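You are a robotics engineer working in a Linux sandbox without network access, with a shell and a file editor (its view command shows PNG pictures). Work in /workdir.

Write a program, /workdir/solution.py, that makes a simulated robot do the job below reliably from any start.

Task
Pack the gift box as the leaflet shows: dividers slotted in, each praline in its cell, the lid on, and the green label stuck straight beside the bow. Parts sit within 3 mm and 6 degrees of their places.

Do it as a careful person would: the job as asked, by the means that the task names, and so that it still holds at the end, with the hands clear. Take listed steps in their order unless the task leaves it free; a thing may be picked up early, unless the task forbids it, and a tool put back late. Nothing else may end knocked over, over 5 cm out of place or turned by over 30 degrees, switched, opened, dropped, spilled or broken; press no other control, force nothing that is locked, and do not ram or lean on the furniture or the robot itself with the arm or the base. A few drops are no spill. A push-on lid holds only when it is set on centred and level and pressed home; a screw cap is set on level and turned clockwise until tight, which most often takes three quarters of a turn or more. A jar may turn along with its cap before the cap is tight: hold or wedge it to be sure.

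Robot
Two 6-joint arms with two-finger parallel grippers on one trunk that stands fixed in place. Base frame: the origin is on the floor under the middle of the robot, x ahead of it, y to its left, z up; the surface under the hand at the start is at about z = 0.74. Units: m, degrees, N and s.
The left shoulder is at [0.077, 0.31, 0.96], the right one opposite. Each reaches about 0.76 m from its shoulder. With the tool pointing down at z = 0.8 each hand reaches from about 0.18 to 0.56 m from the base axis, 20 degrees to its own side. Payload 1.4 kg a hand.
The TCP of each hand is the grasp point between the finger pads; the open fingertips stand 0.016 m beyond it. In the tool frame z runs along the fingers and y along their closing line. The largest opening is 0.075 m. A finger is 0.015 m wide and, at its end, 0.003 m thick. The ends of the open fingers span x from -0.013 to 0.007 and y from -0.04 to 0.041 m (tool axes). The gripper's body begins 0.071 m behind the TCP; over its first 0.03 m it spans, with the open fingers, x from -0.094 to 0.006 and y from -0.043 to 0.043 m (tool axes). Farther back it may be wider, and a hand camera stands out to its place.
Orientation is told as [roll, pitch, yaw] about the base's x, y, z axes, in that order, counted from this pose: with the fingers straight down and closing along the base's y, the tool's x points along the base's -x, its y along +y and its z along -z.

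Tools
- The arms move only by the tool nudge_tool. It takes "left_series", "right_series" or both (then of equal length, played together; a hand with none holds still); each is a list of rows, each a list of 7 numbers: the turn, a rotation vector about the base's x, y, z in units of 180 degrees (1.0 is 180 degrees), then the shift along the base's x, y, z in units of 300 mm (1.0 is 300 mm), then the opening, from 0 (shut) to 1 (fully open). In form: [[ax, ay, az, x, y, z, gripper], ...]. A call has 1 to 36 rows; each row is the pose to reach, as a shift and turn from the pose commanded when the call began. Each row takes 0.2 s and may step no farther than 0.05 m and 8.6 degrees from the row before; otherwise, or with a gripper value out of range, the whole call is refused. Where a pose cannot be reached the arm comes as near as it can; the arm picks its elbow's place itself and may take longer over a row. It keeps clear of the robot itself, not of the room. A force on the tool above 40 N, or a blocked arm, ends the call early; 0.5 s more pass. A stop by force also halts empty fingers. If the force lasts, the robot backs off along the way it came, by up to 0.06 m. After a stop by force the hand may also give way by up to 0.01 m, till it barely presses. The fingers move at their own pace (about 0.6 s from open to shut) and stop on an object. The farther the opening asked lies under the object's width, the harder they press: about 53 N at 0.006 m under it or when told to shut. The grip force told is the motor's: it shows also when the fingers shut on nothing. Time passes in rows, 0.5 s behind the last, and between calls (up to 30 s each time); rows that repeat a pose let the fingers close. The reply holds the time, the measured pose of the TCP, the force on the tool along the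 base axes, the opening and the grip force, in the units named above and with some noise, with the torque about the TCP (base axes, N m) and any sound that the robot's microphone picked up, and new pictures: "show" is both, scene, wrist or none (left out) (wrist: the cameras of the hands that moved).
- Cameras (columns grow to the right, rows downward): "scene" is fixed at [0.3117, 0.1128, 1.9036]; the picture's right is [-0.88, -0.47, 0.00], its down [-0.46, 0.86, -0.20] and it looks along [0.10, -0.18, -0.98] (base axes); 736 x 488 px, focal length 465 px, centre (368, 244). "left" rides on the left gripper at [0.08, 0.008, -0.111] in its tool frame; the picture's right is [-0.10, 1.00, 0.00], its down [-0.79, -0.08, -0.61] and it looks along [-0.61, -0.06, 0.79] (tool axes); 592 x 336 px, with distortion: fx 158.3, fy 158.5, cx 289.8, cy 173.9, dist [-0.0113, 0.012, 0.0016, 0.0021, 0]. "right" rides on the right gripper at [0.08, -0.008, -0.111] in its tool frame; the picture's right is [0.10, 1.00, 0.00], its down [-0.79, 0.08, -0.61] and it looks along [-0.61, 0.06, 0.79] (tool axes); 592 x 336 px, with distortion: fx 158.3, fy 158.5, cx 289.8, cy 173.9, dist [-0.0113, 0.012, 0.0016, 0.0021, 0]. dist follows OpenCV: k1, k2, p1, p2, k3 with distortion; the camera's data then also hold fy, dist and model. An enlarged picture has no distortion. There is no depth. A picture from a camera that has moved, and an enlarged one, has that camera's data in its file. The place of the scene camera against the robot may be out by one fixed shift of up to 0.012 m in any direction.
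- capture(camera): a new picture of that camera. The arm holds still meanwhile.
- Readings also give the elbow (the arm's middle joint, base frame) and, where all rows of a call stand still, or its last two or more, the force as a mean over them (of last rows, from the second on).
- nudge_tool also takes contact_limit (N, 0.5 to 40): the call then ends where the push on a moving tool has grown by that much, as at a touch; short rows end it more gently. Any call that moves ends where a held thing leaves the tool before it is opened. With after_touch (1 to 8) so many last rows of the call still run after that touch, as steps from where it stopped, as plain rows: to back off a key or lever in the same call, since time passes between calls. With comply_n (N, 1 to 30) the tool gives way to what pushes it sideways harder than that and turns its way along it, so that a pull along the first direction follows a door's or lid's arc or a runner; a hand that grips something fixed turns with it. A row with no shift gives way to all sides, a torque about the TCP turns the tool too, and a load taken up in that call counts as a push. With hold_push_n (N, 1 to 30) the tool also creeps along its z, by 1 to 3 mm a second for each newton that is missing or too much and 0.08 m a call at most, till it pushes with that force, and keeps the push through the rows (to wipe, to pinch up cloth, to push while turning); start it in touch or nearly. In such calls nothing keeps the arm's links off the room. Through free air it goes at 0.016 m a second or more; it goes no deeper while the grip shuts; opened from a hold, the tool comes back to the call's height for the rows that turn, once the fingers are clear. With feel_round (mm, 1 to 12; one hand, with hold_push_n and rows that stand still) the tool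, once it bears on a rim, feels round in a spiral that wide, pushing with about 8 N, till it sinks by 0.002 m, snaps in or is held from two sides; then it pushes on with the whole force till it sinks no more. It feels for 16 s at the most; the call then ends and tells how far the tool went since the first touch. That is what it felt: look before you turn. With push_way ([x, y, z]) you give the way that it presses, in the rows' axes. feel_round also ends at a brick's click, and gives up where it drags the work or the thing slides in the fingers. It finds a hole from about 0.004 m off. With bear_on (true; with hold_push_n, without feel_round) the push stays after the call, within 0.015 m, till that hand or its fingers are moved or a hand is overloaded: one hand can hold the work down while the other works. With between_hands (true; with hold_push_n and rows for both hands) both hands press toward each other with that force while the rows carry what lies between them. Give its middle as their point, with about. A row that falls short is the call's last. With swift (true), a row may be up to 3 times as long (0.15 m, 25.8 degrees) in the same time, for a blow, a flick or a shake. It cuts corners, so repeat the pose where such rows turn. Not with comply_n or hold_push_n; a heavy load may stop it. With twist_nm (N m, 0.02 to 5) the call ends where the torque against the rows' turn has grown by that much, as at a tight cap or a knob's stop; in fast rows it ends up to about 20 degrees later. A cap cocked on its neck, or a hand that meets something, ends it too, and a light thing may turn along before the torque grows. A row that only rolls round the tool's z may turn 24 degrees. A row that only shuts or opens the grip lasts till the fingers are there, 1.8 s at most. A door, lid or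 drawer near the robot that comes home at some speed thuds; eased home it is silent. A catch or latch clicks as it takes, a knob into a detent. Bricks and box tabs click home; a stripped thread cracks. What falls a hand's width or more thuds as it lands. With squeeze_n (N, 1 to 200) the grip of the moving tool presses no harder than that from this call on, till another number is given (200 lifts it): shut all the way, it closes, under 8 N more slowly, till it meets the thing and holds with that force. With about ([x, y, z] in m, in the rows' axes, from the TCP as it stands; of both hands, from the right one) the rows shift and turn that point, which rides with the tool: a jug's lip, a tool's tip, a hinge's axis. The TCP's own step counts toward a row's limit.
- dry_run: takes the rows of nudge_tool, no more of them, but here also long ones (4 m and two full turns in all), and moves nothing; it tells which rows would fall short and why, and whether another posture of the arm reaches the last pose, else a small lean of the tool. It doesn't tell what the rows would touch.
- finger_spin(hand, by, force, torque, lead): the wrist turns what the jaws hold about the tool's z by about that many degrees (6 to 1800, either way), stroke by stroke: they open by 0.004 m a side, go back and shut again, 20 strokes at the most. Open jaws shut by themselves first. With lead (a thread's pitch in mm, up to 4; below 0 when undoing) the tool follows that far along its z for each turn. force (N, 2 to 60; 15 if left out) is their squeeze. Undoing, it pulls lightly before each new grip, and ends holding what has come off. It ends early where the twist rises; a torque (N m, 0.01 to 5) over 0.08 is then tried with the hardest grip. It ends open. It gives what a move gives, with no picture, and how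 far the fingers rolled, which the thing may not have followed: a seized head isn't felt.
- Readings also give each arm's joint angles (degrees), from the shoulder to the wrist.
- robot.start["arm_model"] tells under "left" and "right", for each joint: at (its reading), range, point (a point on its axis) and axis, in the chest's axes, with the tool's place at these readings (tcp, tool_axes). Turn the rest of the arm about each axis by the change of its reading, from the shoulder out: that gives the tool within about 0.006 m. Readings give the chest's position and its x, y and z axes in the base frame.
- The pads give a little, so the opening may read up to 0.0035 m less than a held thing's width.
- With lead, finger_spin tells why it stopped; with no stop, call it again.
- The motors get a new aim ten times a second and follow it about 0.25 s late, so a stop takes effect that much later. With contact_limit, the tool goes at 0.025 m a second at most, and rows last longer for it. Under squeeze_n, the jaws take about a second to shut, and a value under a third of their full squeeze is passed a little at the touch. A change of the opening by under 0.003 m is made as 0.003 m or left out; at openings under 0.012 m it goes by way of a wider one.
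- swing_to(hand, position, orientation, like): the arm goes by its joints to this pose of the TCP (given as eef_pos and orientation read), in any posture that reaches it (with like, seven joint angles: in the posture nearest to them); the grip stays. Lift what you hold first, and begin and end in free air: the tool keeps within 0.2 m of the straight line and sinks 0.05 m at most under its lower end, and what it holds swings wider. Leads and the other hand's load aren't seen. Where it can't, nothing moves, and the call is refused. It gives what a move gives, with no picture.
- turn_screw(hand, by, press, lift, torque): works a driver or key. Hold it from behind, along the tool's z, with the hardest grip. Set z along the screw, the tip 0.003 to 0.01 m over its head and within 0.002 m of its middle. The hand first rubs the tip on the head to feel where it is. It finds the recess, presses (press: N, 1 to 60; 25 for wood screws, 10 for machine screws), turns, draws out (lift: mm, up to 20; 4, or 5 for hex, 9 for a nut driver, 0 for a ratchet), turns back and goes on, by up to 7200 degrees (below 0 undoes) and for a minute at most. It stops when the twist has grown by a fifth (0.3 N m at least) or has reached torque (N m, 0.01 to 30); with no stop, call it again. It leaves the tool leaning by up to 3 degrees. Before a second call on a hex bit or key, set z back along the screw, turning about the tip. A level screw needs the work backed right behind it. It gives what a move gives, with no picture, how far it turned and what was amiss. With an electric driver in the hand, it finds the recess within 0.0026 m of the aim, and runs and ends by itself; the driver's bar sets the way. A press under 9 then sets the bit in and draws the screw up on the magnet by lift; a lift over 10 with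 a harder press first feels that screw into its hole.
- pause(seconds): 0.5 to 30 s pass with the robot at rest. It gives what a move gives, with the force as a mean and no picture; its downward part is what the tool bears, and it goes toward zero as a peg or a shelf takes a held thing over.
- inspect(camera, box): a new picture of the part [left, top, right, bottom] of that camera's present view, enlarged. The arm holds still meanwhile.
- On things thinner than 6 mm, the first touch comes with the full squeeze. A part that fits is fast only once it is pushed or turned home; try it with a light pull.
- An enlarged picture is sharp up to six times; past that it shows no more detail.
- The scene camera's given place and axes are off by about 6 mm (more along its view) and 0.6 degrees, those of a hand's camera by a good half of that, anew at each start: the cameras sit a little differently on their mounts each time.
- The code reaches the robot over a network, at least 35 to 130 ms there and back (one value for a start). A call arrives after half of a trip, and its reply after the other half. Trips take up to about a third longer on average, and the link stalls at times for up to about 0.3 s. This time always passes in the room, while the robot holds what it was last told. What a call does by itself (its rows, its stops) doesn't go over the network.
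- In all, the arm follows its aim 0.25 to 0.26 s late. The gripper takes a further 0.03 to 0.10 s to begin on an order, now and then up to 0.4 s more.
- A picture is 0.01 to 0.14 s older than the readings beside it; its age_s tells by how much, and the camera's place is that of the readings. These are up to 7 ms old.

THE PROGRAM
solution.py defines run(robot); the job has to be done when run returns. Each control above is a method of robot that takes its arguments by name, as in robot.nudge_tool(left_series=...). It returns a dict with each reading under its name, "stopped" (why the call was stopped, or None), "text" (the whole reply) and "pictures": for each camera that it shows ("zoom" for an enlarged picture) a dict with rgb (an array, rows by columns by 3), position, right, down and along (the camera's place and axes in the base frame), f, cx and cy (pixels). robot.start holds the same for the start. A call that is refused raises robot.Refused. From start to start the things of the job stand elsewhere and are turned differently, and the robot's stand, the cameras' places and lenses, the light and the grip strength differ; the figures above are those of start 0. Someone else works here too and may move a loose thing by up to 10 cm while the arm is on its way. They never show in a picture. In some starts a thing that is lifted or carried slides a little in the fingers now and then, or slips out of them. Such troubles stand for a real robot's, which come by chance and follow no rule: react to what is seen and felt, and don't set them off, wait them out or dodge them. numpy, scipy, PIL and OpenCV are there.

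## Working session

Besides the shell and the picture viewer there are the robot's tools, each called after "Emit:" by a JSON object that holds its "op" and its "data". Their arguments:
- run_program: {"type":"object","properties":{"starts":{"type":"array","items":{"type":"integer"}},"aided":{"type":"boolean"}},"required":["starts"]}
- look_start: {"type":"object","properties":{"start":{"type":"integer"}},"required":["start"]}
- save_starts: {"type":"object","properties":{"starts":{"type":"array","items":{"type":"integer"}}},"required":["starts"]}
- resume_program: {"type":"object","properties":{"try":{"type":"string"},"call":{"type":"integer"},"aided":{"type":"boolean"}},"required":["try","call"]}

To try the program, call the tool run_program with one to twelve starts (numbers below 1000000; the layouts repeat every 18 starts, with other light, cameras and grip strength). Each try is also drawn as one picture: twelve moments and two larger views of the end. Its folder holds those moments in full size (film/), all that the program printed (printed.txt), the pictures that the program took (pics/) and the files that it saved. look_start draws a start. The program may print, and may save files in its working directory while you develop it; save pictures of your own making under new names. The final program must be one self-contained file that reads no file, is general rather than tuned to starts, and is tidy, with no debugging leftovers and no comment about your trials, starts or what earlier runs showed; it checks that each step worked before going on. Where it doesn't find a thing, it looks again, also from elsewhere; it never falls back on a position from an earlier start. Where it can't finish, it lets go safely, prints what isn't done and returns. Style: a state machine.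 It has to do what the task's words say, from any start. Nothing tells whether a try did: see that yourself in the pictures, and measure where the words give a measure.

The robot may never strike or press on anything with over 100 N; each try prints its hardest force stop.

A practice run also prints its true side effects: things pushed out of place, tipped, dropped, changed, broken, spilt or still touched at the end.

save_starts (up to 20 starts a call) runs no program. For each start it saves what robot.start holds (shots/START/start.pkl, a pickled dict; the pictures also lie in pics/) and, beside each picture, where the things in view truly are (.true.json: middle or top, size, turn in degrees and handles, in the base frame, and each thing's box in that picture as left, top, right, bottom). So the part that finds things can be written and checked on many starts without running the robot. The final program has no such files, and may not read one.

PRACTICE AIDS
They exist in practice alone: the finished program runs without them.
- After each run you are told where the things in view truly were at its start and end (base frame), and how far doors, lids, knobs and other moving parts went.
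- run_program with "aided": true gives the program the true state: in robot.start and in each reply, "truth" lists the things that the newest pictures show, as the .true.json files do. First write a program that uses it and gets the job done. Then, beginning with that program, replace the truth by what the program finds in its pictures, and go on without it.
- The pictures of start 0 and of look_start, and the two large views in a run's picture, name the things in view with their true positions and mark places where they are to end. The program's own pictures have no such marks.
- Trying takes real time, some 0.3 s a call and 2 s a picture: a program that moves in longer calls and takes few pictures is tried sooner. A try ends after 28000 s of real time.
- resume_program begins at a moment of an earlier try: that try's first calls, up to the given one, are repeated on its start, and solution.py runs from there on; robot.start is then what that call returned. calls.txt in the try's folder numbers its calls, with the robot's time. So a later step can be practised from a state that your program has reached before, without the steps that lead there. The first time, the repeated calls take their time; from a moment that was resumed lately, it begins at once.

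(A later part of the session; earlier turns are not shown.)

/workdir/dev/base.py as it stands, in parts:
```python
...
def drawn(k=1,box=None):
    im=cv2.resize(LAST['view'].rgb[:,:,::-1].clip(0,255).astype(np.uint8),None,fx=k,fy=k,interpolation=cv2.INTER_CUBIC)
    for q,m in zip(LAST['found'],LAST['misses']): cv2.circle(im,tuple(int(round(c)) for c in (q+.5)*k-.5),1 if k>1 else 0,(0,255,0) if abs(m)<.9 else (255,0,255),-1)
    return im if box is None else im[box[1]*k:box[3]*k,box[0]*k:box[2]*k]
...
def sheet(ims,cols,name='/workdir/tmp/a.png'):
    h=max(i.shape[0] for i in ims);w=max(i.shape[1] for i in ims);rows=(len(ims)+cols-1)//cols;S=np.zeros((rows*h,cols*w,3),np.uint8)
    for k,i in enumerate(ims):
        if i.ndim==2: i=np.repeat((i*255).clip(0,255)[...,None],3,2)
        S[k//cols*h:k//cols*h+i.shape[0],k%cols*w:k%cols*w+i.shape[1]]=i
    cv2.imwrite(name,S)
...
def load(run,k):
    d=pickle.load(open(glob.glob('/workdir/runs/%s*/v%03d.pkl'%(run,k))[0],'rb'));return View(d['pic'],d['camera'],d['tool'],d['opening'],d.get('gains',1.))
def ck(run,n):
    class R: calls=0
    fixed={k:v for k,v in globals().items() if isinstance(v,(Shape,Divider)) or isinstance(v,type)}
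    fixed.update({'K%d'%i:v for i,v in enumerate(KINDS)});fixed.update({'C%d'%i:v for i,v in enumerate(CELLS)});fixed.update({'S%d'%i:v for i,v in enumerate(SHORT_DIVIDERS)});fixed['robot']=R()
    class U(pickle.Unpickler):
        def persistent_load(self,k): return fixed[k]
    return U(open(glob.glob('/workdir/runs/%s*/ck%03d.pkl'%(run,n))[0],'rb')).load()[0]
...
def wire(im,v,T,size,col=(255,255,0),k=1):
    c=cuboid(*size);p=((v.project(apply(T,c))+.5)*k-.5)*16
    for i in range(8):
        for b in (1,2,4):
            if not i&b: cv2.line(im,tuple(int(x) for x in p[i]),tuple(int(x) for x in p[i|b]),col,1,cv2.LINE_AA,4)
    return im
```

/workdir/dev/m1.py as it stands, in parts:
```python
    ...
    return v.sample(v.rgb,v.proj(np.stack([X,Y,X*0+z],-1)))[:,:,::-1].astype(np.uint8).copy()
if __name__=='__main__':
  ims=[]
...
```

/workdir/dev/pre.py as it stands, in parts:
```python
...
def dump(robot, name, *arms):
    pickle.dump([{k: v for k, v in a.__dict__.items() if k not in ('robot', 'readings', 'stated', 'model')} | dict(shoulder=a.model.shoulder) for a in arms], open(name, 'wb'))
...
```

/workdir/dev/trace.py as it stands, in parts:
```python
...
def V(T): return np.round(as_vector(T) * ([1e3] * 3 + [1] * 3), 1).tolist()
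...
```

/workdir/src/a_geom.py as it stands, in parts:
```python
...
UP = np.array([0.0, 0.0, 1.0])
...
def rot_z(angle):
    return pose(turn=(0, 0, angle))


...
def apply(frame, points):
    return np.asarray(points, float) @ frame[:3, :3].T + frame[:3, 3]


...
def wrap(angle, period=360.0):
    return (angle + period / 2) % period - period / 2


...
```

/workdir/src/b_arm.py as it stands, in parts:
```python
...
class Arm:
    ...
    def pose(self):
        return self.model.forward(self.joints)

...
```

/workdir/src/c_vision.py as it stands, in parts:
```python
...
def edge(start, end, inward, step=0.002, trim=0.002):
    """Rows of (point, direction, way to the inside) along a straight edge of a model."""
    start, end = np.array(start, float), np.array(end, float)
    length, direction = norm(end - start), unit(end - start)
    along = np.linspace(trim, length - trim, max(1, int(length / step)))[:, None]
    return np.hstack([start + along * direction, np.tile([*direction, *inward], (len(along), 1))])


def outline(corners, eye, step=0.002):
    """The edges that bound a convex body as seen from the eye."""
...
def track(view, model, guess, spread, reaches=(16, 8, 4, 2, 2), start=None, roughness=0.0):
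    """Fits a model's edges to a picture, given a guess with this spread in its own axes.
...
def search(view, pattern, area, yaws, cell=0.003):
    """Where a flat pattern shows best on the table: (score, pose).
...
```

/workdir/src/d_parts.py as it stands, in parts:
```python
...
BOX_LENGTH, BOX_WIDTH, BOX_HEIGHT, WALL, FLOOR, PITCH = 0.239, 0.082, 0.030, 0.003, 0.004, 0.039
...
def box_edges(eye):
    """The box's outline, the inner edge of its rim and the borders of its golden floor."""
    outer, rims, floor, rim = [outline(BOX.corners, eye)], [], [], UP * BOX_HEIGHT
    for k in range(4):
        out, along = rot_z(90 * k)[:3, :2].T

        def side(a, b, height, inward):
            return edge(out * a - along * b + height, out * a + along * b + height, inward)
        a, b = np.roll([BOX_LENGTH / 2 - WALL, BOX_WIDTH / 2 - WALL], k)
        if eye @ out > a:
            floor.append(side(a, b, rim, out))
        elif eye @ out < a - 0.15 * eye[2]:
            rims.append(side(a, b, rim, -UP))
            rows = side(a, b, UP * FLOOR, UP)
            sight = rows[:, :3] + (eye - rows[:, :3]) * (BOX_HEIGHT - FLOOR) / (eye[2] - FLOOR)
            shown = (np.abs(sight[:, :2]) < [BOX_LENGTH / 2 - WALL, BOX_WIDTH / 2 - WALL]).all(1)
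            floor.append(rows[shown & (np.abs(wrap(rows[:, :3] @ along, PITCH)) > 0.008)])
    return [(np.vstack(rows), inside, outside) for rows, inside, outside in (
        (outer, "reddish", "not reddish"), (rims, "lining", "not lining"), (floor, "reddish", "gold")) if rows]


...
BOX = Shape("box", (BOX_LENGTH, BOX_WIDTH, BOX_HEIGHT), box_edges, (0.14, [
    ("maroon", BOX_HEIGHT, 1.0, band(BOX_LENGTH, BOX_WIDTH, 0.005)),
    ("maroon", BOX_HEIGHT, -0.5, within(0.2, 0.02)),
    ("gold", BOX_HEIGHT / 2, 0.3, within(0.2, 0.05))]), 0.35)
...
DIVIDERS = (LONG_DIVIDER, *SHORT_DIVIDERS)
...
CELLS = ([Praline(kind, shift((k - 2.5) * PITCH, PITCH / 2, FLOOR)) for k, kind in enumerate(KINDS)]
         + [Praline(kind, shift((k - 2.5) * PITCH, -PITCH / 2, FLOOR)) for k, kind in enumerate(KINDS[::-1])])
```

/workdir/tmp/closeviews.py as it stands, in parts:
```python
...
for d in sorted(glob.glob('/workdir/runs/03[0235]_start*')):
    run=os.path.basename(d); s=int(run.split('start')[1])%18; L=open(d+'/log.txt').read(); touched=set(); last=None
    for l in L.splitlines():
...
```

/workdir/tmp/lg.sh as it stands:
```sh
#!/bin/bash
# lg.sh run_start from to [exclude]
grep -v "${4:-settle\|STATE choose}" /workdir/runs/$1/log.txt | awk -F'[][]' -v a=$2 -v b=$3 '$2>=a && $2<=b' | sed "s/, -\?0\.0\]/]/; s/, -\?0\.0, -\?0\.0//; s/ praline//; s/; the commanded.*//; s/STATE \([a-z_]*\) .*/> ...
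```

```bash
cd /workdir; W=150 tmp/lg.sh 035_start93 515 660 "STATE choose" | grep -v "measure box" | head -90
```

```text
[515]   settle [ 0.28 -1.22 -1.36] [ 0.03 -0.01  0.06]
[516]   settle [ 1.17  0.37 -1.32] [ 0.43 -0.3  -0.12]
[518] pinch 0.023
[518] >place_praline
[520] recognise box 1.05 0.53 [341.5, -159.9, 740.8, 1.0, -0.4, 150.4]
[521] in hand 0.88 [-0.1, -1.8, -0.4, -0.6, -0.0]
[522]   settle [-1.25 -1.38 -0.64] [-0.03  0.   -0.21]
[523]   settle [-0.75 -0.78 -0.63] [ 0.01 -0.13 -0.03]
[524]   settle [ 0.75 -0.48 -0.61] [ 0.17 -0.45 -0.08]
[525]   settle [-1.45 -0.98 -0.84] [-0.03  0.   -0.  ]
[526]   settle [-1.45 -0.98 -0.74] [-0.03  0.   -0.  ]
[527]   settle [ 1.95 -0.29 -0.49] [ 0.24 -0.72 -0.13]
[528] release [-1.3, 0.4, 4.0, -0.4, 0.1, 0.1] 
[529] opened 0.023 0.0281
[530] >check_praline
[532] recognise box 0.74 0.54 [341.8, -165.3, 743.0, 1.8, 1.6, 150.0]
[533] check red dome 0.55 [3.9, -0.8, 0.0] 
[533] >centre_praline
[535] recognise box 1.04 0.53 [341.9, -161.2, 741.0, 1.0, -0.3, 150.2]
[536]   settle [-0.89 -0.49 -1.56] [ 0.04  0.28 -0.1 ]
[537]   settle [ 0.05 -1.04 -3.82] [ 0.11  0.02 -0.15]
[538]   settle [-0.25 -0.11 -3.52] [-0.16 -0.05 -0.01]
[539]   settle [-0.34 -1.13 -3.43] [-0.06  0.12 -0.15]
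[540]   settle [-0.54 -0.72 -3.33] [-0.06  0.12 -0.05]
[542] pinch 0.0187
[542] in cell [-0.1, -1.2, 4.4, -0.1, -0.1]
[542]   settle [ 1.12 -1.2   0.48] [-0.16 -0.05 -0.01]
[543]   settle [ 0.92 -0.9   0.28] [-0.15 -0.05 -0.11]
[544]   settle [ 0.72 -0.39  0.38] [-0.15 -0.05 -0.01]
[545]   settle [ 0.52 -0.59  0.28] [-0.11  0.03  0.02]
[546]   settle [ 0.42 -0.49  0.28] [-0.11  0.03  0.02]
[547]   settle [ 0.12 -1.    0.28] [-0.06  0.12 -0.15]
[549] opened 0.0187 0.0227
[550] >check_praline
[552] recognise box 0.75 0.54 [342.9, -165.0, 743.6, 1.7, 1.2, 150.0]
[553] check red dome 0.50 [3.2, -0.8, 0.0] 
[553] >centre_praline
[555] recognise box 1.04 0.53 [342.3, -160.6, 740.8, 1.0, -0.2, 150.3]
[556]   settle [-0.14 -0.32  3.41] [-0.01 -0.49 -0.07]
[557]   settle [ 1.21  0.42 -3.75] [ 0.13 -0.24  0.21]
[558]   settle [ 1.02  0.22 -3.53] [ 0.21 -0.29  0.21]
[559]   settle [ 0.92 -0.08 -3.44] [ 0.13 -0.24  0.01]
[560]   settle [ 0.72  0.02 -3.32] [ 0.17 -0.37  0.08]
[562] pinch 0.0191
[562] in cell [1.7, -0.5, 4.0, 0.3, -0.4]
[562]   settle [ 2.54 -2.    0.46] [ 0.07 -0.54  0.03]
[563]   settle [ 1.72 -1.49 -0.46] [ 0.08 -0.32  0.08]
[564]   settle [ 1.52 -1.29 -0.56] [ 0.08 -0.32  0.08]
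[565]   settle [ 1.22 -0.48 -0.46] [ 0.08 -0.32  0.18]
[566]   settle [ 1.12 -0.58 -0.56] [ 0.08 -0.32  0.18]
[567]   settle [ 0.92 -0.58 -0.75] [ 0.08 -0.32  0.08]
[569] opened 0.0155 0.0194
[570] >check_praline
[572] recognise box 0.77 0.53 [344.0, -164.7, 743.5, 1.8, 1.4, 150.1]
[573] check red dome 0.54 [4.0, -2.6, 0.0] 
[573] >centre_praline
[575] recognise box 1.04 0.54 [343.5, -160.3, 740.6, 1.0, -0.3, 150.4]
[576]   settle [2.57 2.13 6.99] [ 0.16 -0.47  0.02]
[577]   settle [ 1.3  -0.51  2.13] [-0.08  0.12  0.01]
[578]   settle [-0.03 -0.56 -3.64] [-0.08  0.12  0.01]
[579]   settle [-0.02 -1.06 -3.54] [-0.08  0.12 -0.09]
[580]   settle [-0.52 -0.96 -3.42] [-0.13  0.04 -0.01]
[581]   settle [-1.03 -0.55 -3.46] [ 0.03 -0.28  0.04]
[583] pinch 0.0194
[583] in cell [-0.2, -2.2, 3.6, 0.1, -0.4]
[583]   settle [-0.03 -2.58  0.48] [-0.15 -0.4  -0.01]
[584]   settle [-0.03 -1.67  0.68] [-0.01 -0.37 -0.39]
[585]   settle [-0.13 -1.17  0.59] [ 0.07 -0.42 -0.09]
[586]   settle [-0.13 -0.77  0.6 ] [ 0.16 -0.47 -0.28]
[587]   settle [-0.23 -0.77  0.6 ] [ 0.16 -0.47 -0.28]
[588]   settle [ 0.07 -0.66  0.6 ] [ 0.11 -0.55 -0.01]
[590] opened 0.0202 0.0241
[591] >check_praline
[593] recognise box 0.77 0.54 [343.8, -164.1, 743.5, 1.8, 1.4, 150.3]
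[594] check red dome 0.59 [2.5, -1.2, 0.0] 
[594] >centre_praline
[596] recognise box 1.05 0.53 [343.8, -160.2, 740.8, 0.9, -0.3, 150.5]
[597]   settle [-0.85 -0.    0.31] [0.01 0.22 0.06]
[598]   settle [ 2.06  0.75 -3.31] [ 0.23 -0.59  0.02]
[599]   settle [ 1.86  0.75 -3.21] [ 0.23 -0.59  0.12]
[600]   settle [ 1.76  0.45 -3.11] [ 0.23 -0.59  0.02]
[601]   settle [ 1.66  0.25 -3.11] [ 0.23 -0.59  0.02]
[603] pinch 0.0148
[603] in cell [1.9, 0.7, 3.9, 0.6, -0.6, -0.1]
[603]   settle [ 2.48 -2.39  0.46] [ 0.22 -0.81  0.07]
[604]   settle [ 1.77 -1.06  0.07] [-0.19 -0.91  0.18]
[605]   settle [ 1.77 -1.97  0.06] [-0.14 -0.82  0.01]
[606]   settle [ 1.46 -1.87 -0.24] [-0.09 -0.74  0.04]
[607]   settle [ 1.26 -1.77 -0.34] [-0.09 -0.74  0.04]
[608]   settle [ 1.06 -1.57 -0.45] [-0.04 -0.66 -0.04]
```

```bash
cd /workdir; cat tmp/show.py; ls runs/035_start93 | head -30; ls runs/035_start93 | wc -l; cat dev/trace.py | head -120
```

```text
# show.py run:k[,k..] ... [cols=3] [scale=.85] : last overlay of each view
import sys,glob,cv2,numpy as np,pickle
ims=[];cols=3;sc=.85;raw=0;gain=1
for a in sys.argv[1:]:
    if '=' in a: exec(a.replace('scale','sc')); continue
    run,ks=a.split(':')
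    for k in ks.split(','):
        f=sorted(glob.glob('/workdir/runs/%s*/t%03d_*'%(run,int(k))),key=lambda s:int(s.split('_')[-1][:-4]))
        if f and not raw: im=cv2.imread(f[-1])
        else:
            d=pickle.load(open(glob.glob('/workdir/runs/%s*/v%03d.pkl'%(run,int(k)))[0],'rb')); im=(d['pic']['rgb']*d['gains'])[:,:,::-1]
        im=cv2.resize((im*gain).clip(0,255).astype(np.uint8),None,fx=sc,fy=sc,interpolation=cv2.INTER_CUBIC if sc>1 else cv2.INTER_AREA); cv2.putText(im,run[-2:]+':'+k,(5,20),0,.6,(0,0,255),2); ims.append(im)
h=max(i.shape[0] for i in ims);w=max(i.shape[1] for i in ims);S=np.zeros(((len(ims)+cols-1)//cols*h,cols*w,3),np.uint8)
for k,i in enumerate(ims): S[k//cols*h:k//cols*h+i.shape[0],k%cols*w:k%cols*w+i.shape[1]]=i
cv2.imwrite('/workdir/tmp/a.png',S)
calls.txt
ck000.pkl
ck002.pkl
ck019.pkl
ck027.pkl
ck036.pkl
ck042.pkl
ck058.pkl
ck068.pkl
ck071.pkl
ck090.pkl
ck099.pkl
ck102.pkl
ck118.pkl
ck125.pkl
ck128.pkl
ck145.pkl
ck153.pkl
ck156.pkl
ck174.pkl
ck182.pkl
ck185.pkl
ck201.pkl
ck211.pkl
ck214.pkl
ck233.pkl
ck244.pkl
ck251.pkl
ck255.pkl
ck263.pkl
630


# ---- dev only
import pickle, time, os, io
np.set_printoptions(precision=2, suppress=True, linewidth=200)
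VIEWS = []; COUNT = [0]; DEV = {}
def NOTE_VIEW(view, picture, gains):
    view.index = DEV['robot'].calls
    pickle.dump(dict(pic={k: v for k, v in picture.items()}, camera=view.camera, tool=view.tool, opening=view.opening, gains=gains), open('v%03d.pkl' % view.index, 'wb'))
def TRACE(view, points, found, misses, seen):
    im = view.rgb[:, :, ::-1].clip(0,255).astype(np.uint8).copy()
    for q, m in zip(found, misses): im[int(round(q[1])), int(round(q[0]))] = (0, 255, 0) if abs(m) < .9 else (255, 0, 255)
    COUNT[0] += 1; cv2.imwrite('t%03d_%03d.jpg' % (view.index, COUNT[0]), im, [1, 93])
def V(T): return np.round(as_vector(T) * ([1e3] * 3 + [1] * 3), 1).tolist()
def LOG(*a):
    with open('log.txt', 'a') as f: print('[%d]' % DEV['robot'].calls, *a, file=f)
class WATCH:
    def __init__(self, robot): self.inner, self.calls, self.start, self.Refused = robot, 0, robot.start, robot.Refused; DEV['robot'] = self
    def __getattr__(self, name):
        def call(**k):
            self.calls += 1; r = getattr(self.inner, name)(**k)
            if r.get('stopped'): LOG('STOPPED', r['stopped'])
            if r.get('truth'): DEV['truth'] = r['truth']; pickle.dump(r['truth'], open('truth%03d.pkl' % self.calls, 'wb'))
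            for line in r['text'].splitlines():
                if not line.startswith(('time_s', 'left_', 'right_', 'chest', 'left joints allow', 'right joints allow', 'taken')) and name != 'inspect': LOG('TEXT', line[:200])
            return r
        return call
def FIXED():
    d = {k: v for k, v in globals().items() if isinstance(v, (Shape, Divider))}
    d.update({'K%d' % i: v for i, v in enumerate(KINDS)}); d.update({'C%d' % i: v for i, v in enumerate(CELLS)}); d.update({'S%d' % i: v for i, v in enumerate(SHORT_DIVIDERS)})
    d.update({k: v for k, v in globals().items() if isinstance(v, type) and v.__module__ == Shape.__module__}); d['robot'] = DEV['robot']
    return d
def CHECKPOINT(robot, job, state):
    ids = {id(v): k for k, v in FIXED().items()}
    class P(pickle.Pickler):
        def persistent_id(self, o): return ids.get(id(o))
    name = getattr(state, 'func', state).__name__
    DEV['state'] = name; DEV.setdefault('visits', Counter())[name] += 1
    LOG('STATE', name, job.left.readings.get('time_s'), round(time.time() - DEV.setdefault('t0', time.time())))
    with open('ck%03d.pkl' % robot.calls, 'wb') as f: P(f, 2).dump((job, name, robot.calls))
def RESUME(robot, job, state):
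    if not os.path.exists('/workdir/dev/resume.txt') or robot.start.get('time_s') == 0: return job, state
    fixed = FIXED()
    class U(pickle.Unpickler):
        def persistent_load(self, k): return fixed[k]
    path, *name = open('/workdir/dev/resume.txt').read().split()
    old, was, robot.calls = U(open(path, 'rb')).load()
    old.left.readings.update({k: v for k, v in robot.start.items() if k.startswith(('left_', 'right_', 'time'))})
    for k, v in job.__dict__.items(): old.__dict__.setdefault(k, v)
    return old, getattr(old, name[0] if name else was)
def SHOT(arm, points, border=.01): return arm.look(points, border)
def SCENE(job, P, size):
    r = DEV['robot']
    if 'scene' not in DEV: DEV['scene'] = View(r.capture(camera='scene')['pictures']['scene'])
    v = DEV['scene']; u = v.project(P); w = max(30, .65 * size * v.focal / norm(P - v.camera[:3, 3])); u = np.clip(u, [w, w * .663], v.size - [w, w * .663])
    p = r.inspect(camera='scene', box=[int(x) for x in (u[0] - w, u[1] - w * .663, u[0] + w, u[1] + w * .663)])['pictures']['zoom']
    cv2.imwrite('s%03d.png' % r.calls, p['rgb'][:, :, ::-1])
def FINAL(self):
    SCENE(self, self.known[PACKAGE][:3, 3], .25)
def TRUE(self, cell):
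    t = DEV.get('truth')
    if not t: return ''
    box = [x for x in t if x['name'] == 'praline box']
    if not box: return ''
    pts = [x['centre'] for x in t if 'divider' in x['name'] or x['name'] == 'praline box']
    yaw = box[0]['yaw']; yaw += 180 * (abs(wrap(yaw - yaw_of(self.known[BOX]))) > 90)
    if abs(wrap(yaw - yaw_of(self.known[BOX]))) < 1: yaw += np.clip(wrap(yaw_of(self.known[BOX]) - yaw), -.5, .5)
    B = pose(np.mean(pts, 0) if len(pts) == 7 else box[0]['centre'], UP * yaw) @ cell.pose
    for x in t:
        p = apply(inv(B), x['centre'])
        if cell.kind.name in x['name'] and norm(p[:2]) < .02: return 'TRUE', (p[:2] * 1e3).round(1).tolist(), x['tilt'], round(wrap(x['yaw'] - yaw, 90 if cell.kind.flats == 90 else 60))
    return ''
```

```bash
cd /workdir; python3 tmp/show.py 035_start93:521,533,553,640,648,520 cols=3 scale=.85 raw=1 gain=1.3
```

```text
(no output)
```

View /workdir/tmp/a.png

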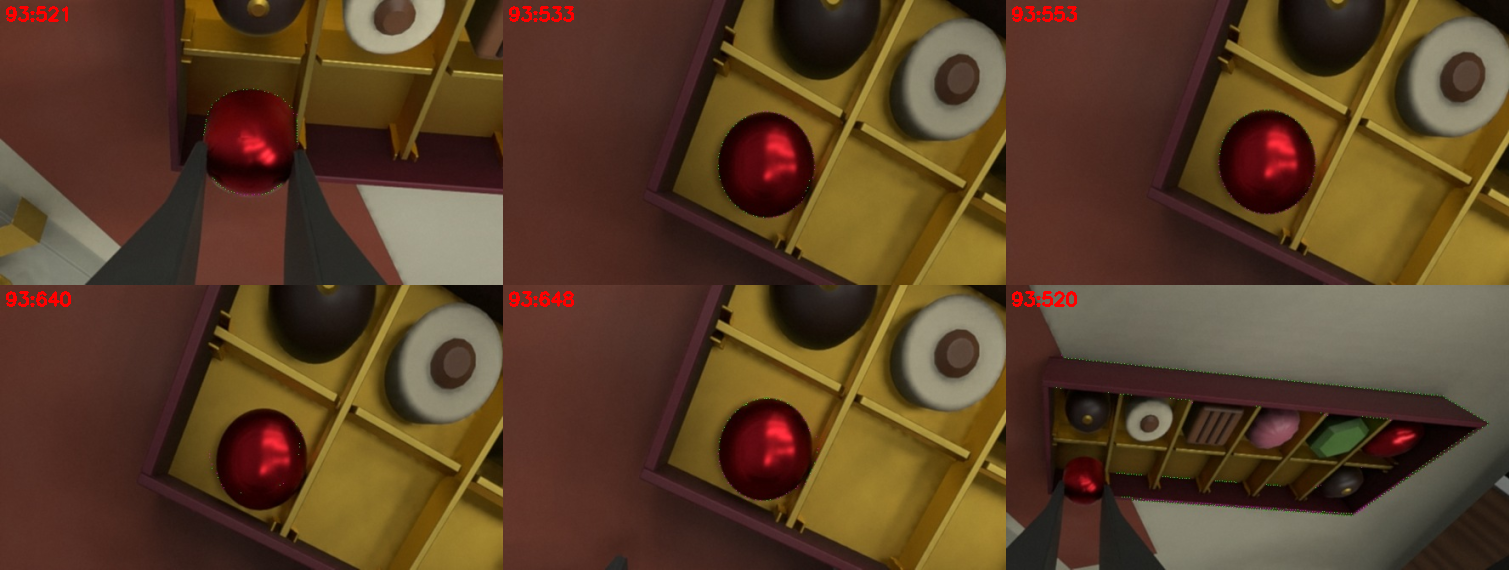

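```bash
cd /workdir; cat src/c_vision.py; cat dev/base.py
```

```text
# ---------------------------------------------------------------------------- pictures

# Ranges of log(red / green), log(blue / green) and lightness against the picture's bright parts.
COLOURS = {
    "any": ((-9, 9), (-9, 9), (-1, 9)),
    "hand": ((-0.25, 0.25), (-0.5, 0.3), (-1, 0.55)),
    "reddish": ((0.33, 9), (-0.5, 0.4)),
    "maroon": ((0.33, 9), (-0.14, 0.4), (-1, 0.52)),
    "lining": ((0.74, 9), (-0.3, 0.4), (-1, 0.3)),
    "veiled": ((0.12, 9), (-0.12, 0.4), (-1, 0.62)),
    "gold": ((0.0, 0.5), (-9, -0.68)),
    "wood": ((0.2, 0.62), (-0.68, -0.24)),
    "label": ((-9, -0.38), (-9, -0.7)),
    "dark": ((0.07, 0.3), (-0.27, 0.0), (-1, 0.38)),
    "milk": ((0.2, 0.46), (-0.46, -0.19), (0.12, 0.62)),
    "brown": ((0.18, 0.7), (-0.6, -0.03)),
    "cream": ((-0.03, 0.11), (-0.3, -0.12), (0.55, 9)),
    "pink": ((0.3, 0.75), (-0.04, 0.25), (0.36, 9)),
    "green": ((-0.42, -0.15), (-0.8, -0.35)),
    "red": ((1.05, 9), (-9, 9)),
}


class View:
    """An undistorted picture with its camera's pose and soft masks of the parts' colours."""

    def __init__(self, picture, camera=None, tool=None, opening=FULL_OPENING, gains=1.0):
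        self.rgb = (picture["rgb"] * gains).astype(np.float32)
        self.size = np.array(self.rgb.shape[1::-1])
        self.focal = picture["f"]
        self.centre = np.array([picture["cx"], picture["cy"]]) - 0.5
        self.camera = stated_camera(picture) if camera is None else camera
        self.tool, self.opening = tool, opening
        NOTE_VIEW(self, picture, gains)  #DEV
        soft = cv2.GaussianBlur(self.rgb, (0, 0), 0.8) + 4
        self.u, self.v = np.log(soft[..., 0] / soft[..., 1]), np.log(soft[..., 2] / soft[..., 1])
        self.light = soft.mean(2) / np.percentile(soft[::4, ::4].mean(2), 90)
        self.masks = {}

    def pixels(self, seen):
        return seen[..., :2] / np.maximum(seen[..., 2:], 1e-3) * self.focal + self.centre

    def project(self, points):
        return self.pixels(apply(inv(self.camera), points))

    def holds(self, pixels, border=0):
        return ((pixels >= border) & (pixels <= self.size - 1 - border)).all(-1)

    @staticmethod
    def sample(image, pixels):
        pixels = pixels.astype(np.float32)
        return cv2.remap(image, pixels[..., 0], pixels[..., 1], cv2.INTER_LINEAR)

    def mask(self, name):
        """A colour's soft mask; 'not a b' is whatever shows neither colour."""
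        if name not in self.masks:
            first, *others = name.split()
            self.masks[name] = (np.prod([1 - self.mask(other) for other in others], axis=0)
                                if first == "not" else self.tinted(*COLOURS[first]))
        return self.masks[name]

    def tinted(self, u, v, light=(0, 9)):
        """How well each pixel lies within these ranges of redness, blueness and lightness."""
        mask = 1.0
        for image, (low, high), soft in ((self.u, u, 0.03), (self.v, v, 0.03), (self.light, light, 0.03)):
            mask = mask * ramp(image, low - soft, low + soft) * ramp(-image, -high - soft, -high + soft)
        return mask

    @cached_property
    def clear(self):
        """What the camera's own hand does not hide."""
        clear = np.ones(self.rgb.shape[:2], np.float32)
        for body in hand_bodies(self.opening) if self.tool is not None else ():
            cv2.fillConvexPoly(clear, cv2.convexHull(self.project(apply(self.tool, body)).astype(np.int32)), 0)
        return cv2.erode(clear, np.ones((9, 9)))


def stated_camera(picture):
    left, _, right = np.linalg.svd(np.array([picture["right"], picture["down"], picture["along"]]).T)
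    camera = pose(picture["position"])
    camera[:3, :3] = left @ right
    return camera


def edge(start, end, inward, step=0.002, trim=0.002):
    """Rows of (point, direction, way to the inside) along a straight edge of a model."""
    start, end = np.array(start, float), np.array(end, float)
    length, direction = norm(end - start), unit(end - start)
    along = np.linspace(trim, length - trim, max(1, int(length / step)))[:, None]
    return np.hstack([start + along * direction, np.tile([*direction, *inward], (len(along), 1))])


def outline(corners, eye, step=0.002):
    """The edges that bound a convex body as seen from the eye."""
    middle = corners.mean(0)
    forward = unit(middle - eye)
    across = np.linalg.svd(forward[None])[2][1:]
    flat = (corners - eye) @ across.T / ((corners - eye) @ forward)[:, None]
    ring = corners[cv2.convexHull(flat.astype(np.float32), returnPoints=False).ravel()]
    return np.vstack([edge(a, b, middle - a, step, min(step, norm(b - a)) / 2)
                      for a, b in zip(ring, np.roll(ring, 1, axis=0))])


def find_steps(view, pixels, normals, inside, outside, reach):
    """Along each normal, the place where the inside colour gives way to the outside one."""
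    offsets = np.arange(-reach - 4, reach + 4.01, 0.5)
    lines = pixels[:, None] + normals[:, None] * offsets[:, None]
    count, rows = len(offsets) - 16, np.arange(len(pixels))

    def moved(values, by):
        return values[:, 8 + by:8 + by + count]
    inner, outer, colours = (view.sample(image, lines) for image in (inside, outside, view.rgb))
    match = np.minimum(moved(inner, -6) + moved(inner, -4), moved(outer, 4) + moved(outer, 6)) / 2
    contrast = norm(moved(colours, 2) - moved(colours, -2), axis=2)
    score = (match > 0.5) * match * contrast / (contrast + 15) * (1 - 0.3 * np.abs(offsets[8:-8]) / reach)
    best = score.argmax(1)
    profile = colours[rows[:, None], best[:, None] + np.arange(3, 14)]
    change = profile[:, -1] - profile[:, 0]
    slope = np.maximum((np.diff(profile, axis=1) * change[:, None]).sum(2), 0) ** 2
    offset = offsets[best + 8] + slope @ (np.arange(10) / 2 - 2.25) / (slope.sum(1) + 1e-9)
    found = pixels + normals * offset[:, None]
    return found, (score[rows, best] > 0) & view.holds(found, 4) & (norm(change, axis=1) > 8)


@dataclass
class Fit:
    pose: np.ndarray
    covariance: np.ndarray
    hits: int
    share: float


def as_vector(frame):
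    return np.r_[frame[:3, 3], rotation_vector(frame)]


def track(view, model, guess, spread, reaches=(16, 8, 4, 2, 2), start=None, roughness=0.0):
    """Fits a model's edges to a picture, given a guess with this spread in its own axes.

    model(eye) lists (edge rows, inside colour, outside colour) as seen from the eye.
    The true edges may stray from the model's by the roughness.
    """
    prior = inv(view.camera) @ guess
    tolerance = max(0.9, roughness * view.focal / max(prior[2, 3], 0.05))
    seen, stiffness = prior if start is None else inv(view.camera) @ start, np.diag(1 / np.square(spread))
    for reach in reaches:
        matches, total = [], 0
        for rows, inside, outside in model(inv(seen)[:3, 3]):
            pixels, ahead, inward = (view.pixels(apply(seen, rows[:, :3] + 1e-4 * step))
                                     for step in (0, rows[:, 3:6], unit(rows[:, 6:9])))
            normals = unit(ahead - pixels)[:, ::-1] * [1, -1]
            normals *= np.sign(((pixels - inward) * normals).sum(1))[:, None]
            found, good = find_steps(view, pixels, normals, view.mask(inside), view.mask(outside), max(reach, 1.5 * tolerance))
            shown = view.holds(pixels, 4) & (view.sample(view.clear, pixels[None])[0] > 0.5)
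            matches.append(np.hstack([rows[:, :3], found, normals])[good & shown])
            total += shown.sum()
        points, found, normals = np.split(np.vstack(matches), [3, 5], axis=1)
        for turn in range(6):
            scale = max(tolerance - 0.5, 0.4 * reach / 2 ** turn, reach / 10)
            moved = apply(seen, points)
            misses = ((view.pixels(moved) - found) * normals).sum(1)
            by_shift = np.c_[normals, -(normals * moved[:, :2]).sum(1) / moved[:, 2]]
            by_shift = by_shift * (view.focal / moved[:, 2:]) @ seen[:3, :3]
            slopes = np.c_[by_shift, np.radians(np.cross(points, by_shift))]
            weights = 1 / (1 + (misses / scale) ** 2) ** 2 / (6 * scale ** 2)
            curvature = slopes.T @ (slopes * weights[:, None]) + stiffness
            step = np.linalg.solve(curvature, slopes.T @ (weights * misses) + stiffness @ as_vector(inv(prior) @ seen))
            seen = seen @ pose(-step[:3], -step[3:])
    hits = int((np.abs(misses) < tolerance).sum())
    TRACE(view, points, found, misses, seen)  #DEV
    return Fit(view.camera @ seen, inv(curvature), hits, hits / max(total, 20))


def search(view, pattern, area, yaws, cell=0.003):
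    """Where a flat pattern shows best on the table: (score, pose).

    The pattern lists (colour, height, weight, region(x, y)); area is (x0, x1, y0, y1).
    """
    radius, layers = pattern
    x, y = np.meshgrid(np.arange(area[0] - radius, area[1] + radius, cell),
                       np.arange(area[2] - radius, area[3] + radius, cell), indexing="ij")
    maps = []
    for colour, height, _, _ in layers:
        pixels = view.project(np.stack([x, y, np.full_like(x, TABLE + height)], -1))
        maps.append(view.sample(view.mask(colour) * view.clear, pixels))
    steps = np.arange(-int(radius / cell), int(radius / cell) + 1) * cell
    u, v = np.meshgrid(steps, steps, indexing="ij")
    scores = []
    for yaw in np.radians(yaws):
        local = u * np.cos(yaw) + v * np.sin(yaw), v * np.cos(yaw) - u * np.sin(yaw)
        regions = [region(*local).astype(np.float32) for _, _, _, region in layers]
        scores.append(sum(cv2.filter2D(image, -1, region * layer[2] / region.sum())
                          for image, region, layer in zip(maps, regions, layers)))
    scores = np.array(scores) * ((x >= area[0]) & (x <= area[1]) & (y >= area[2]) & (y <= area[3]))
    way, i, j = np.unravel_index(scores.argmax(), scores.shape)
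    return float(scores.max()), pose((x[i, j], y[i, j], TABLE), UP * yaws[way])


def spots(view, rings, height, area, cell=0.003):
    """Round things at this height above the table: (score, position) of each one.

    rings lists (colour, radius, weight); they are circles that face the camera.
    """
    x, y = np.meshgrid(np.arange(area[0], area[1], cell), np.arange(area[2], area[3], cell), indexing="ij")
    seen = apply(inv(view.camera), np.stack([x, y, np.full_like(x, TABLE + height)], -1)).astype(np.float32)
    right = unit(np.cross(seen, [0, 1, 0]))
    down = unit(np.cross(seen, right))
    score = 0
    for colour, radius, weight in rings:
        mask = view.mask(colour) * view.clear
        for angle in np.radians(np.arange(0, 360, 40)):
            pixels = view.pixels(seen + radius * (np.cos(angle) * right + np.sin(angle) * down))
            score = score + view.sample(mask, pixels) * weight / 9
    score = cv2.GaussianBlur(score, (0, 0), 0.5) * view.holds(view.pixels(seen), 8) * (seen[..., 2] > 0.05)
    found = []
    while score.max() > 0.55:
        k = np.unravel_index(score.argmax(), score.shape)
        near = np.hypot(x - x[k], y - y[k]) < 0.024
        peak = near * np.maximum(score - 0.8 * score[k], 0)
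        found.append((float(score[k]), np.array([np.average(x, weights=peak), np.average(y, weights=peak), TABLE])))
        score[near] = 0
    return found


def within(length, width, x0=0.0, y0=0.0):
    return lambda x, y: (np.abs(x - x0) <= length / 2) & (np.abs(y - y0) <= width / 2)


def band(length, width, thickness):
    outer, inner = within(length, width), within(length - 2 * thickness, width - 2 * thickness)
    return lambda x, y: outer(x, y) & ~inner(x, y)


def around(point, radius):
    return point[0] - radius, point[0] + radius, point[1] - radius, point[1] + radius
# loads the src modules into the caller's namespace: exec(open('/workdir/dev/base.py').read())
import glob,pickle,json,sys,time
for _f in sorted(glob.glob('/workdir/src/*.py')): exec(compile(open(_f).read(),_f,'exec'))
np.set_printoptions(precision=2,suppress=True,linewidth=200)
LAST={}
def TRACE(view,points,found,misses,seen): LAST.update(view=view,points=points,found=found,misses=misses,seen=seen)
def drawn(k=1,box=None):
    im=cv2.resize(LAST['view'].rgb[:,:,::-1].clip(0,255).astype(np.uint8),None,fx=k,fy=k,interpolation=cv2.INTER_CUBIC)
    for q,m in zip(LAST['found'],LAST['misses']): cv2.circle(im,tuple(int(round(c)) for c in (q+.5)*k-.5),1 if k>1 else 0,(0,255,0) if abs(m)<.9 else (255,0,255),-1)
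    return im if box is None else im[box[1]*k:box[3]*k,box[0]*k:box[2]*k]
def read_pose(rd,h):
    r,p,y=rd[h+'_orientation']; return at(rd[h+'_eef_pos'],rot_z(y)@rot_y(p)@rot_x(r)@FINGERS_DOWN)
def sheet(ims,cols,name='/workdir/tmp/a.png'):
    h=max(i.shape[0] for i in ims);w=max(i.shape[1] for i in ims);rows=(len(ims)+cols-1)//cols;S=np.zeros((rows*h,cols*w,3),np.uint8)
    for k,i in enumerate(ims):
        if i.ndim==2: i=np.repeat((i*255).clip(0,255)[...,None],3,2)
        S[k//cols*h:k//cols*h+i.shape[0],k%cols*w:k%cols*w+i.shape[1]]=i
    cv2.imwrite(name,S)
def NOTE_VIEW(v,p,g): pass
def LOG(*a): pass
def V(T): return np.round(as_vector(T)*([1e3]*3+[1]*3),1).tolist()
def load(run,k):
    d=pickle.load(open(glob.glob('/workdir/runs/%s*/v%03d.pkl'%(run,k))[0],'rb'));return View(d['pic'],d['camera'],d['tool'],d['opening'],d.get('gains',1.))
def ck(run,n):
    class R: calls=0
    fixed={k:v for k,v in globals().items() if isinstance(v,(Shape,Divider)) or isinstance(v,type)}
    fixed.update({'K%d'%i:v for i,v in enumerate(KINDS)});fixed.update({'C%d'%i:v for i,v in enumerate(CELLS)});fixed.update({'S%d'%i:v for i,v in enumerate(SHORT_DIVIDERS)});fixed['robot']=R()
    class U(pickle.Unpickler):
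        def persistent_load(self,k): return fixed[k]
    return U(open(glob.glob('/workdir/runs/%s*/ck%03d.pkl'%(run,n))[0],'rb')).load()[0]
def img(v,k=1,gain=1): return cv2.resize((v.rgb[:,:,::-1]*gain).clip(0,255).astype(np.uint8),None,fx=k,fy=k,interpolation=cv2.INTER_CUBIC)
def wire(im,v,T,size,col=(255,255,0),k=1):
    c=cuboid(*size);p=((v.project(apply(T,c))+.5)*k-.5)*16
    for i in range(8):
        for b in (1,2,4):
            if not i&b: cv2.line(im,tuple(int(x) for x in p[i]),tuple(int(x) for x in p[i|b]),col,1,cv2.LINE_AA,4)
    return im
```

```bash
cd /workdir; cat > tmp/placedata.py <<'EOF'
exec(open('/workdir/dev/base.py').read())
import re,os
out=[]
for d in sorted(glob.glob('/workdir/runs/03[35]_start*')):
    run=os.path.basename(d); L=open(d+'/log.txt').read().splitlines()
    for i,l in enumerate(L):
        if ' release ' not in l: continue
        try:
            rel=eval(re.search(r'release (\[.*?\])',l).group(1))
            j=max(k for k in range(i) if 'STATE place_praline' in L[k]); n0=int(L[j][1:L[j].index(']')])
            kb=max(k for k in range(i) if 'measure box' in L[k]); kb=int(L[kb][1:L[kb].index(']')])
            kh=max(k for k in range(i) if 'in hand' in L[k]); hand=L[kh]; kh=int(L[kh][1:L[kh].index(']')])
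            s=[k for k in range(i,len(L)) if 'STATE' in L[k]]
            if 'check_praline' not in L[s[0]]: continue
            n1,n2=(int(L[k][1:L[k].index(']')]) for k in s[:2])
            c=[k for k in range(s[0],s[1]) if ' check ' in L[k]][0]; kc=int(L[c][1:L[c].index(']')])
            share=float(re.search(r' (\d\.\d\d) \[',L[c]).group(1)); off=eval(re.search(r'\d (\[.*?\])',L[c]).group(1))
            j0,j1,j2=(ck(run+'/',n) if 0 else ck(run,n) for n in (n0,n1,n2))
            out.append(dict(run=run,kb=kb,kh=kh,kc=kc,rel=np.array(rel),off=np.array(off),share=share,cell=CELLS.index(j1.unchecked[0]),B0=j0.known[BOX],B1=j1.known[BOX],B2=j2.known[BOX],hand=hand))
        except Exception as e: print(run,i,repr(e))
pickle.dump(out,open('/workdir/tmp/placedata.pkl','wb'))
print(len(out))
for c in range(12):
    e=np.array([o['off'][:2]-o['rel'][:2] for o in out if o['cell']==c and o['share']>.4])
    print(c,CELLS[c].kind.name,len(e),e.mean(0),e.std(0),np.abs(e).max(0))
EOF
sed -i "s#'/workdir/runs/%s\*/v%03d.pkl'%(run,k))\[0\]#'/workdir/runs/%s*/v%03d.pkl'%(run,k))[0]#" dev/base.py; python3 tmp/placedata.py
```

```text
176
0 dark dome 17 [-0.51 -0.79] [1.52 1.  ] [5.1 3.1]
1 white nut 14 [-0.23 -0.81] [1.1  1.06] [1.6 3.2]
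2 square milk 17 [ 0.01 -0.24] [1.04 1.17] [2.2 2.4]
3 pink fluted 16 [-0.3  -1.06] [0.85 1.  ] [1.6 3. ]
4 green pistachio 14 [0.02 0.76] [0.54 1.19] [1.  2.5]
5 red dome 16 [-0.41 -0.88] [1.1  0.91] [2.4 2.4]
6 red dome 13 [ 1.3  -1.18] [1.79 1.35] [5.2 4. ]
7 green pistachio 13 [-0.14  0.26] [0.87 1.28] [2.4 2.3]
8 pink fluted 13 [-0.38 -1.28] [0.92 1.28] [2.  3.1]
9 square milk 13 [0.38 0.05] [1.17 0.79] [2.6 1.8]
10 white nut 13 [ 0.09 -1.18] [0.95 0.92] [1.8 2.9]
11 dark dome 13 [-0.44 -0.78] [1.07 1.15] [2.  2.9]
```

```bash
cd /workdir; cat > tmp/boxm.py <<'EOF'
exec(open('/workdir/dev/base.py').read())
D=pickle.load(open('/workdir/tmp/placedata.pkl','rb'))
def make(dead=True,rimtop=False):
  def box_edges2(eye):
    outer, rims, floor, rim = [outline(BOX.corners, eye)], [], [], UP * BOX_HEIGHT
    for k in range(4):
        out, along = rot_z(90 * k)[:3, :2].T
        def side(a, b, height, inward):
            return edge(out * a - along * b + height, out * a + along * b + height, inward)
        a, b = np.roll([BOX_LENGTH / 2 - WALL, BOX_WIDTH / 2 - WALL], k)
        if eye @ out > a:
            floor.append(side(a, b, rim, out))
            continue
        if eye @ out < a - 0.15 * eye[2]:
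            rims.append(side(a, b, rim, -UP))
        elif not dead: continue
        rows = side(a, b, UP * FLOOR, out)
        sight = rows[:, :3] + (eye - rows[:, :3]) * (BOX_HEIGHT - FLOOR) / (eye[2] - FLOOR)
        shown = (np.abs(sight[:, :2]) < [BOX_LENGTH / 2 - WALL, BOX_WIDTH / 2 - WALL]).all(1)
        floor.append(rows[shown & (np.abs(wrap(rows[:, :3] @ along, PITCH)) > 0.008)])
    return [(np.vstack(rows), inside, outside) for rows, inside, outside in (
        (outer, "reddish", "not reddish"), (rims, "lining", "not lining"), (floor, "reddish", "gold")) if rows]
  return box_edges2
def evaluate(model,D=D,tr=None):
    R=[]
    for o in D:
        if o['share']<.4: continue
        cell=CELLS[o['cell']].pose
        tr_=tr or (lambda v,B,c: track(v,model,B,[.005]*3+[1.5]*3,(16,8,4,2,2)))
        f1=tr_(load(o['run'],o['kb']),o['B1'],cell); f2=tr_(load(o['run'],o['kc']-1),o['B2'],cell)
        rel=apply(inv(f1.pose@cell)@o['B1']@cell,o['rel'][:3]/1e3*(1,1,0)+UP*.012)[:2]*1e3
        # the check sees the praline along the line of sight
        cam=load(o['run'],o['kc']).camera[:3,3]; P=apply(o['B2']@cell,o['off'][:3]/1e3+UP*.012); a,b=apply(inv(f2.pose@cell),np.array([cam,P])); off=(a+(b-a)*(.012-a[2])/(b[2]-a[2]))[:2]*1e3
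        R.append((o['cell'],*(off-rel),*(rel-o['rel'][:2]),*(off-o['off'][:2]),f1.share,f2.share))
    R=np.array(R)
    for c in (0,6,5,11): e=R[R[:,0]==c,1:3]; print(c,e.mean(0),e.std(0),np.abs(e).max(0),end=' | ')
    print('\nall',R[:,1:3].mean(0),R[:,1:3].std(0),np.percentile(np.abs(R[:,1:3]-R[:,1:3].mean(0)),95,axis=0),'moved',R[:,3:7].std(0),'share',R[:,7:].mean(0))
    return R
if __name__=='__main__':
    R0=evaluate(box_edges); R1=evaluate(make())
    pickle.dump((R0,R1),open('/workdir/tmp/R.pkl','wb'))
EOF
time python3 tmp/boxm.py
```

```text
0 [-0.46 -0.79] [1.52 1.01] [5.04 3.1 ] | 6 [ 1.31 -1.21] [1.8  1.34] [5.21 3.99] | 5 [-0.4  -0.89] [1.1  0.91] [2.39 2.4 ] | 11 [-0.43 -0.81] [1.07 1.14] [2.   2.92] | 
all [-0.06 -0.61] [1.22 1.26] [2.3  2.45] moved [0.06 0.02 0.03 0.01] share [0.61 0.65]
0 [ 0.53 -0.87] [1.32 1.  ] [2.89 3.15] | 6 [ 0.62 -1.1 ] [1.35 1.33] [3.66 3.85] | 5 [-0.41 -0.91] [1.1  0.92] [2.43 2.4 ] | 11 [-0.39 -0.68] [1.08 1.09] [2.   2.61] | 
all [-0.03 -0.58] [1.12 1.26] [2.   2.55] moved [0.18 0.02 0.59 0.13] share [0.61 0.66]
real	1m50.534s
user	1m45.415s
sys	0m2.109s
```

```bash
cd /workdir; cat > tmp/t1.py <<'EOF'
import pickle,numpy as np
np.set_printoptions(precision=1,suppress=True,linewidth=200)
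D=[o for o in pickle.load(open('/workdir/tmp/placedata.pkl','rb')) if o['share']>=.4]
R0,R1=pickle.load(open('/workdir/tmp/R.pkl','rb'))
for o,a,b in zip(D,R0,R1):
    if np.abs(b[1])>2 or abs(b[2]+.6)>2.3 or abs(a[1])>2.6: print(o['run'],o['kb'],o['kc'],o['cell'],a[1:3],b[1:7],o['hand'][6:],o['rel'][:3])
EOF
python3 tmp/t1.py
```

```text
033_start64 601 612 7 [-2.5 -0.4] [-2.3 -0.5  0.   0.   0.1 -0.1] in hand 1.00 [-0.1, -1.2, -0.1, -1.5, -0.0, -0.6] [0.7 1.5 4.8]
033_start68 620 627 7 [0.1 1.8] [-0.2  2.   0.  -0.  -0.3  0.2] in hand 0.73 [0.2, -0.8, -0.6, -0.7, 0.0, 0.4] [ 0.1 -0.4  2.4]
033_start74 478 485 1 [-1.4 -3.2] [-1.5 -3.4  0.   0.  -0.1 -0.2] in hand 0.86 [-0.1, 0.4, -0.1, 1.6, -0.1, -0.0] [1.3 1.5 4.2]
033_start74 648 656 7 [-0.6  2. ] [-1.1  2.1 -0.  -0.  -0.4  0.1] in hand 0.89 [0.2, -1.2, -0.4, -1.9, 0.0, -0.9] [ 1.  -0.7  2.7]
035_start105 428 441 4 [1.  1.8] [ 1.1  1.8  0.  -0.   0.1 -0. ] in hand 0.58 [0.3, -0.9, -0.3, -1.6, 0.0, 0.4] [-0.1  0.6  4.2]
035_start105 648 658 8 [-0.3 -3.1] [-0.5 -3.  -0.   0.  -0.1  0.1] in hand 0.99 [-0.0, -0.1, -0.2, -0.2, -0.0, -0.0] [0.4 1.7 4.1]
035_start105 710 720 7 [0.  2.3] [-0.1  2.4 -0.   0.  -0.1  0.1] in hand 0.97 [0.1, -1.6, -0.1, -1.5, 0.0, -0.5] [0.  0.  4.9]
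035_start90 282 293 0 [ 0.8 -0.7] [ 2.8 -0.9 -0.1 -0.   2.  -0.2] in hand 0.80 [0.4, -0.2, 0.2, 0.0, 0.0, 0.0] [0.  1.  4.7]
035_start90 317 325 3 [-1. -3.] [-1.  -3.1  0.  -0.   0.1 -0.1] in hand 0.98 [-0.1, 0.4, -0.2, -0.4, -0.0, -0.0] [1.  0.4 4.5]
035_start90 362 370 5 [-2.  -1.2] [-2.  -1.2 -0.   0.  -0.  -0. ] in hand 0.80 [0.4, -0.5, 0.3, -0.9, 0.0, 0.0] [0.6 0.9 2.9]
035_start91 261 270 0 [ 2.4 -1.1] [ 2.3 -1.1 -0.  -0.  -0.  -0. ] in hand 0.87 [0.2, -1.1, -0.1, -0.9, 0.0, 0.0] [-0.1  1.   4.5]
035_start91 619 628 6 [ 2.4 -3.5] [ 1.2 -3.5  0.7  0.  -0.4  0.1] in hand 0.33 [-0.0, -0.4, -0.2, -1.0, 0.0, -0.0] [-0.3  1.4  3.9]
035_start91 780 789 8 [-2.   0.6] [-2.   0.6  0.  -0.  -0.   0. ] in hand 0.99 [0.1, -1.1, -0.2, -0.1, 0.0, 0.0] [0.6 0.1 4.8]
035_start93 312 325 0 [-2.1  0.4] [ 2.9  0.3 -0.1 -0.   5.  -0.2] in hand 0.85 [0.2, -0.1, 0.2, 0.2, -0.0, 0.0] [0.3 0.5 4.9]
035_start93 520 533 6 [ 5.2 -1.2] [ 3.7 -0.8  1.1  0.1 -0.4  0.5] in hand 0.88 [-0.1, -1.8, -0.4, -0.6, -0.0, 0.0] [-1.3  0.4  4. ]
035_start96 271 280 2 [-0.5  2.4] [-0.7  2.3  0.   0.  -0.2 -0.1] in hand 0.46 [0.1, -0.3, 0.0, -0.4, 0.0, 0.3] [-0.3 -0.7  2.5]
035_start96 296 309 0 [-5.  -3.1] [-1.7 -3.1 -0.  -0.   3.4 -0.1] in hand 0.84 [0.3, -0.3, -0.1, -1.0, 0.0, 0.0] [2.8 0.6 4.2]
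035_start96 535 548 4 [-0.2  2.5] [-0.1  2.5 -0.   0.   0.1 -0. ] in hand 0.91 [0.3, -1.6, -0.1, -1.2, 0.0, -0.5] [ 1.  -0.5  4.4]
035_start96 650 660 6 [ 3.5 -4. ] [ 2.  -3.9  0.6 -0.  -0.7  0.1] in hand 0.43 [-0.0, 1.6, -0.1, -0.7, 0.0, 0.0] [0.  0.9 3.1]
035_start97 532 543 9 [ 2.6 -1.8] [ 2.7 -1.6 -0.   0.   0.1  0.2] in hand 0.92 [0.1, 0.0, 0.1, -0.5, -0.0, -0.1] [-0.8  1.   2.6]
035_start99 358 366 5 [-2.4 -0.3] [-2.4 -0.3 -0.   0.  -0.   0. ] in hand 0.84 [0.2, -1.4, 0.1, -0.9, 0.0, -0.0] [1.3 1.  3.2]
035_start99 514 525 11 [-2.  0.] [-2.  0. -0.  0. -0.  0.] in hand 0.58 [0.5, -2.3, 0.3, -0.1, -0.0, 0.0] [1.5 0.9 4.3]
```

```bash
cd /workdir; cat > tmp/t2.py <<'EOF'
__name__='x'
exec(open('/workdir/tmp/boxm.py').read())
ims=[]
for run,kb,which in (('035_start93',520,1),('035_start93',520,2),('035_start96',650,1),('035_start93',312,1)):
    o=[o for o in D if o['run']==run and o['kb']==kb][0]
    v=load(run,o['kb'] if which==1 else o['kc']-1); f=track(v,make(),o['B%d'%which],[.005]*3+[1.5]*3,(16,8,4,2,2)); print(V(f.pose),f.share)
    im=drawn(2)
    for d in DIVIDERS: wire(im,v,f.pose@d.place,d.size,k=2)
    ims.append((im*1.4).clip(0,255).astype(np.uint8)[:, :900] if 0 else cv2.resize((im*1.4).clip(0,255).astype(np.uint8),None,fx=.8,fy=.8,interpolation=cv2.INTER_AREA))
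sheet(ims,2)
EOF
python3 tmp/t2.py
```

```text
[342.5, -160.7, 741.0, 1.3, -0.2, 150.5] 0.5236051502145923
[342.0, -164.8, 744.2, 0.8, 1.1, 150.1] 0.598116169544741
[344.5, -162.0, 739.6, -0.3, -0.6, 150.9] 0.5531609195402298
[344.6, -162.4, 740.5, 0.9, -0.4, 150.1] 0.6356589147286822
```

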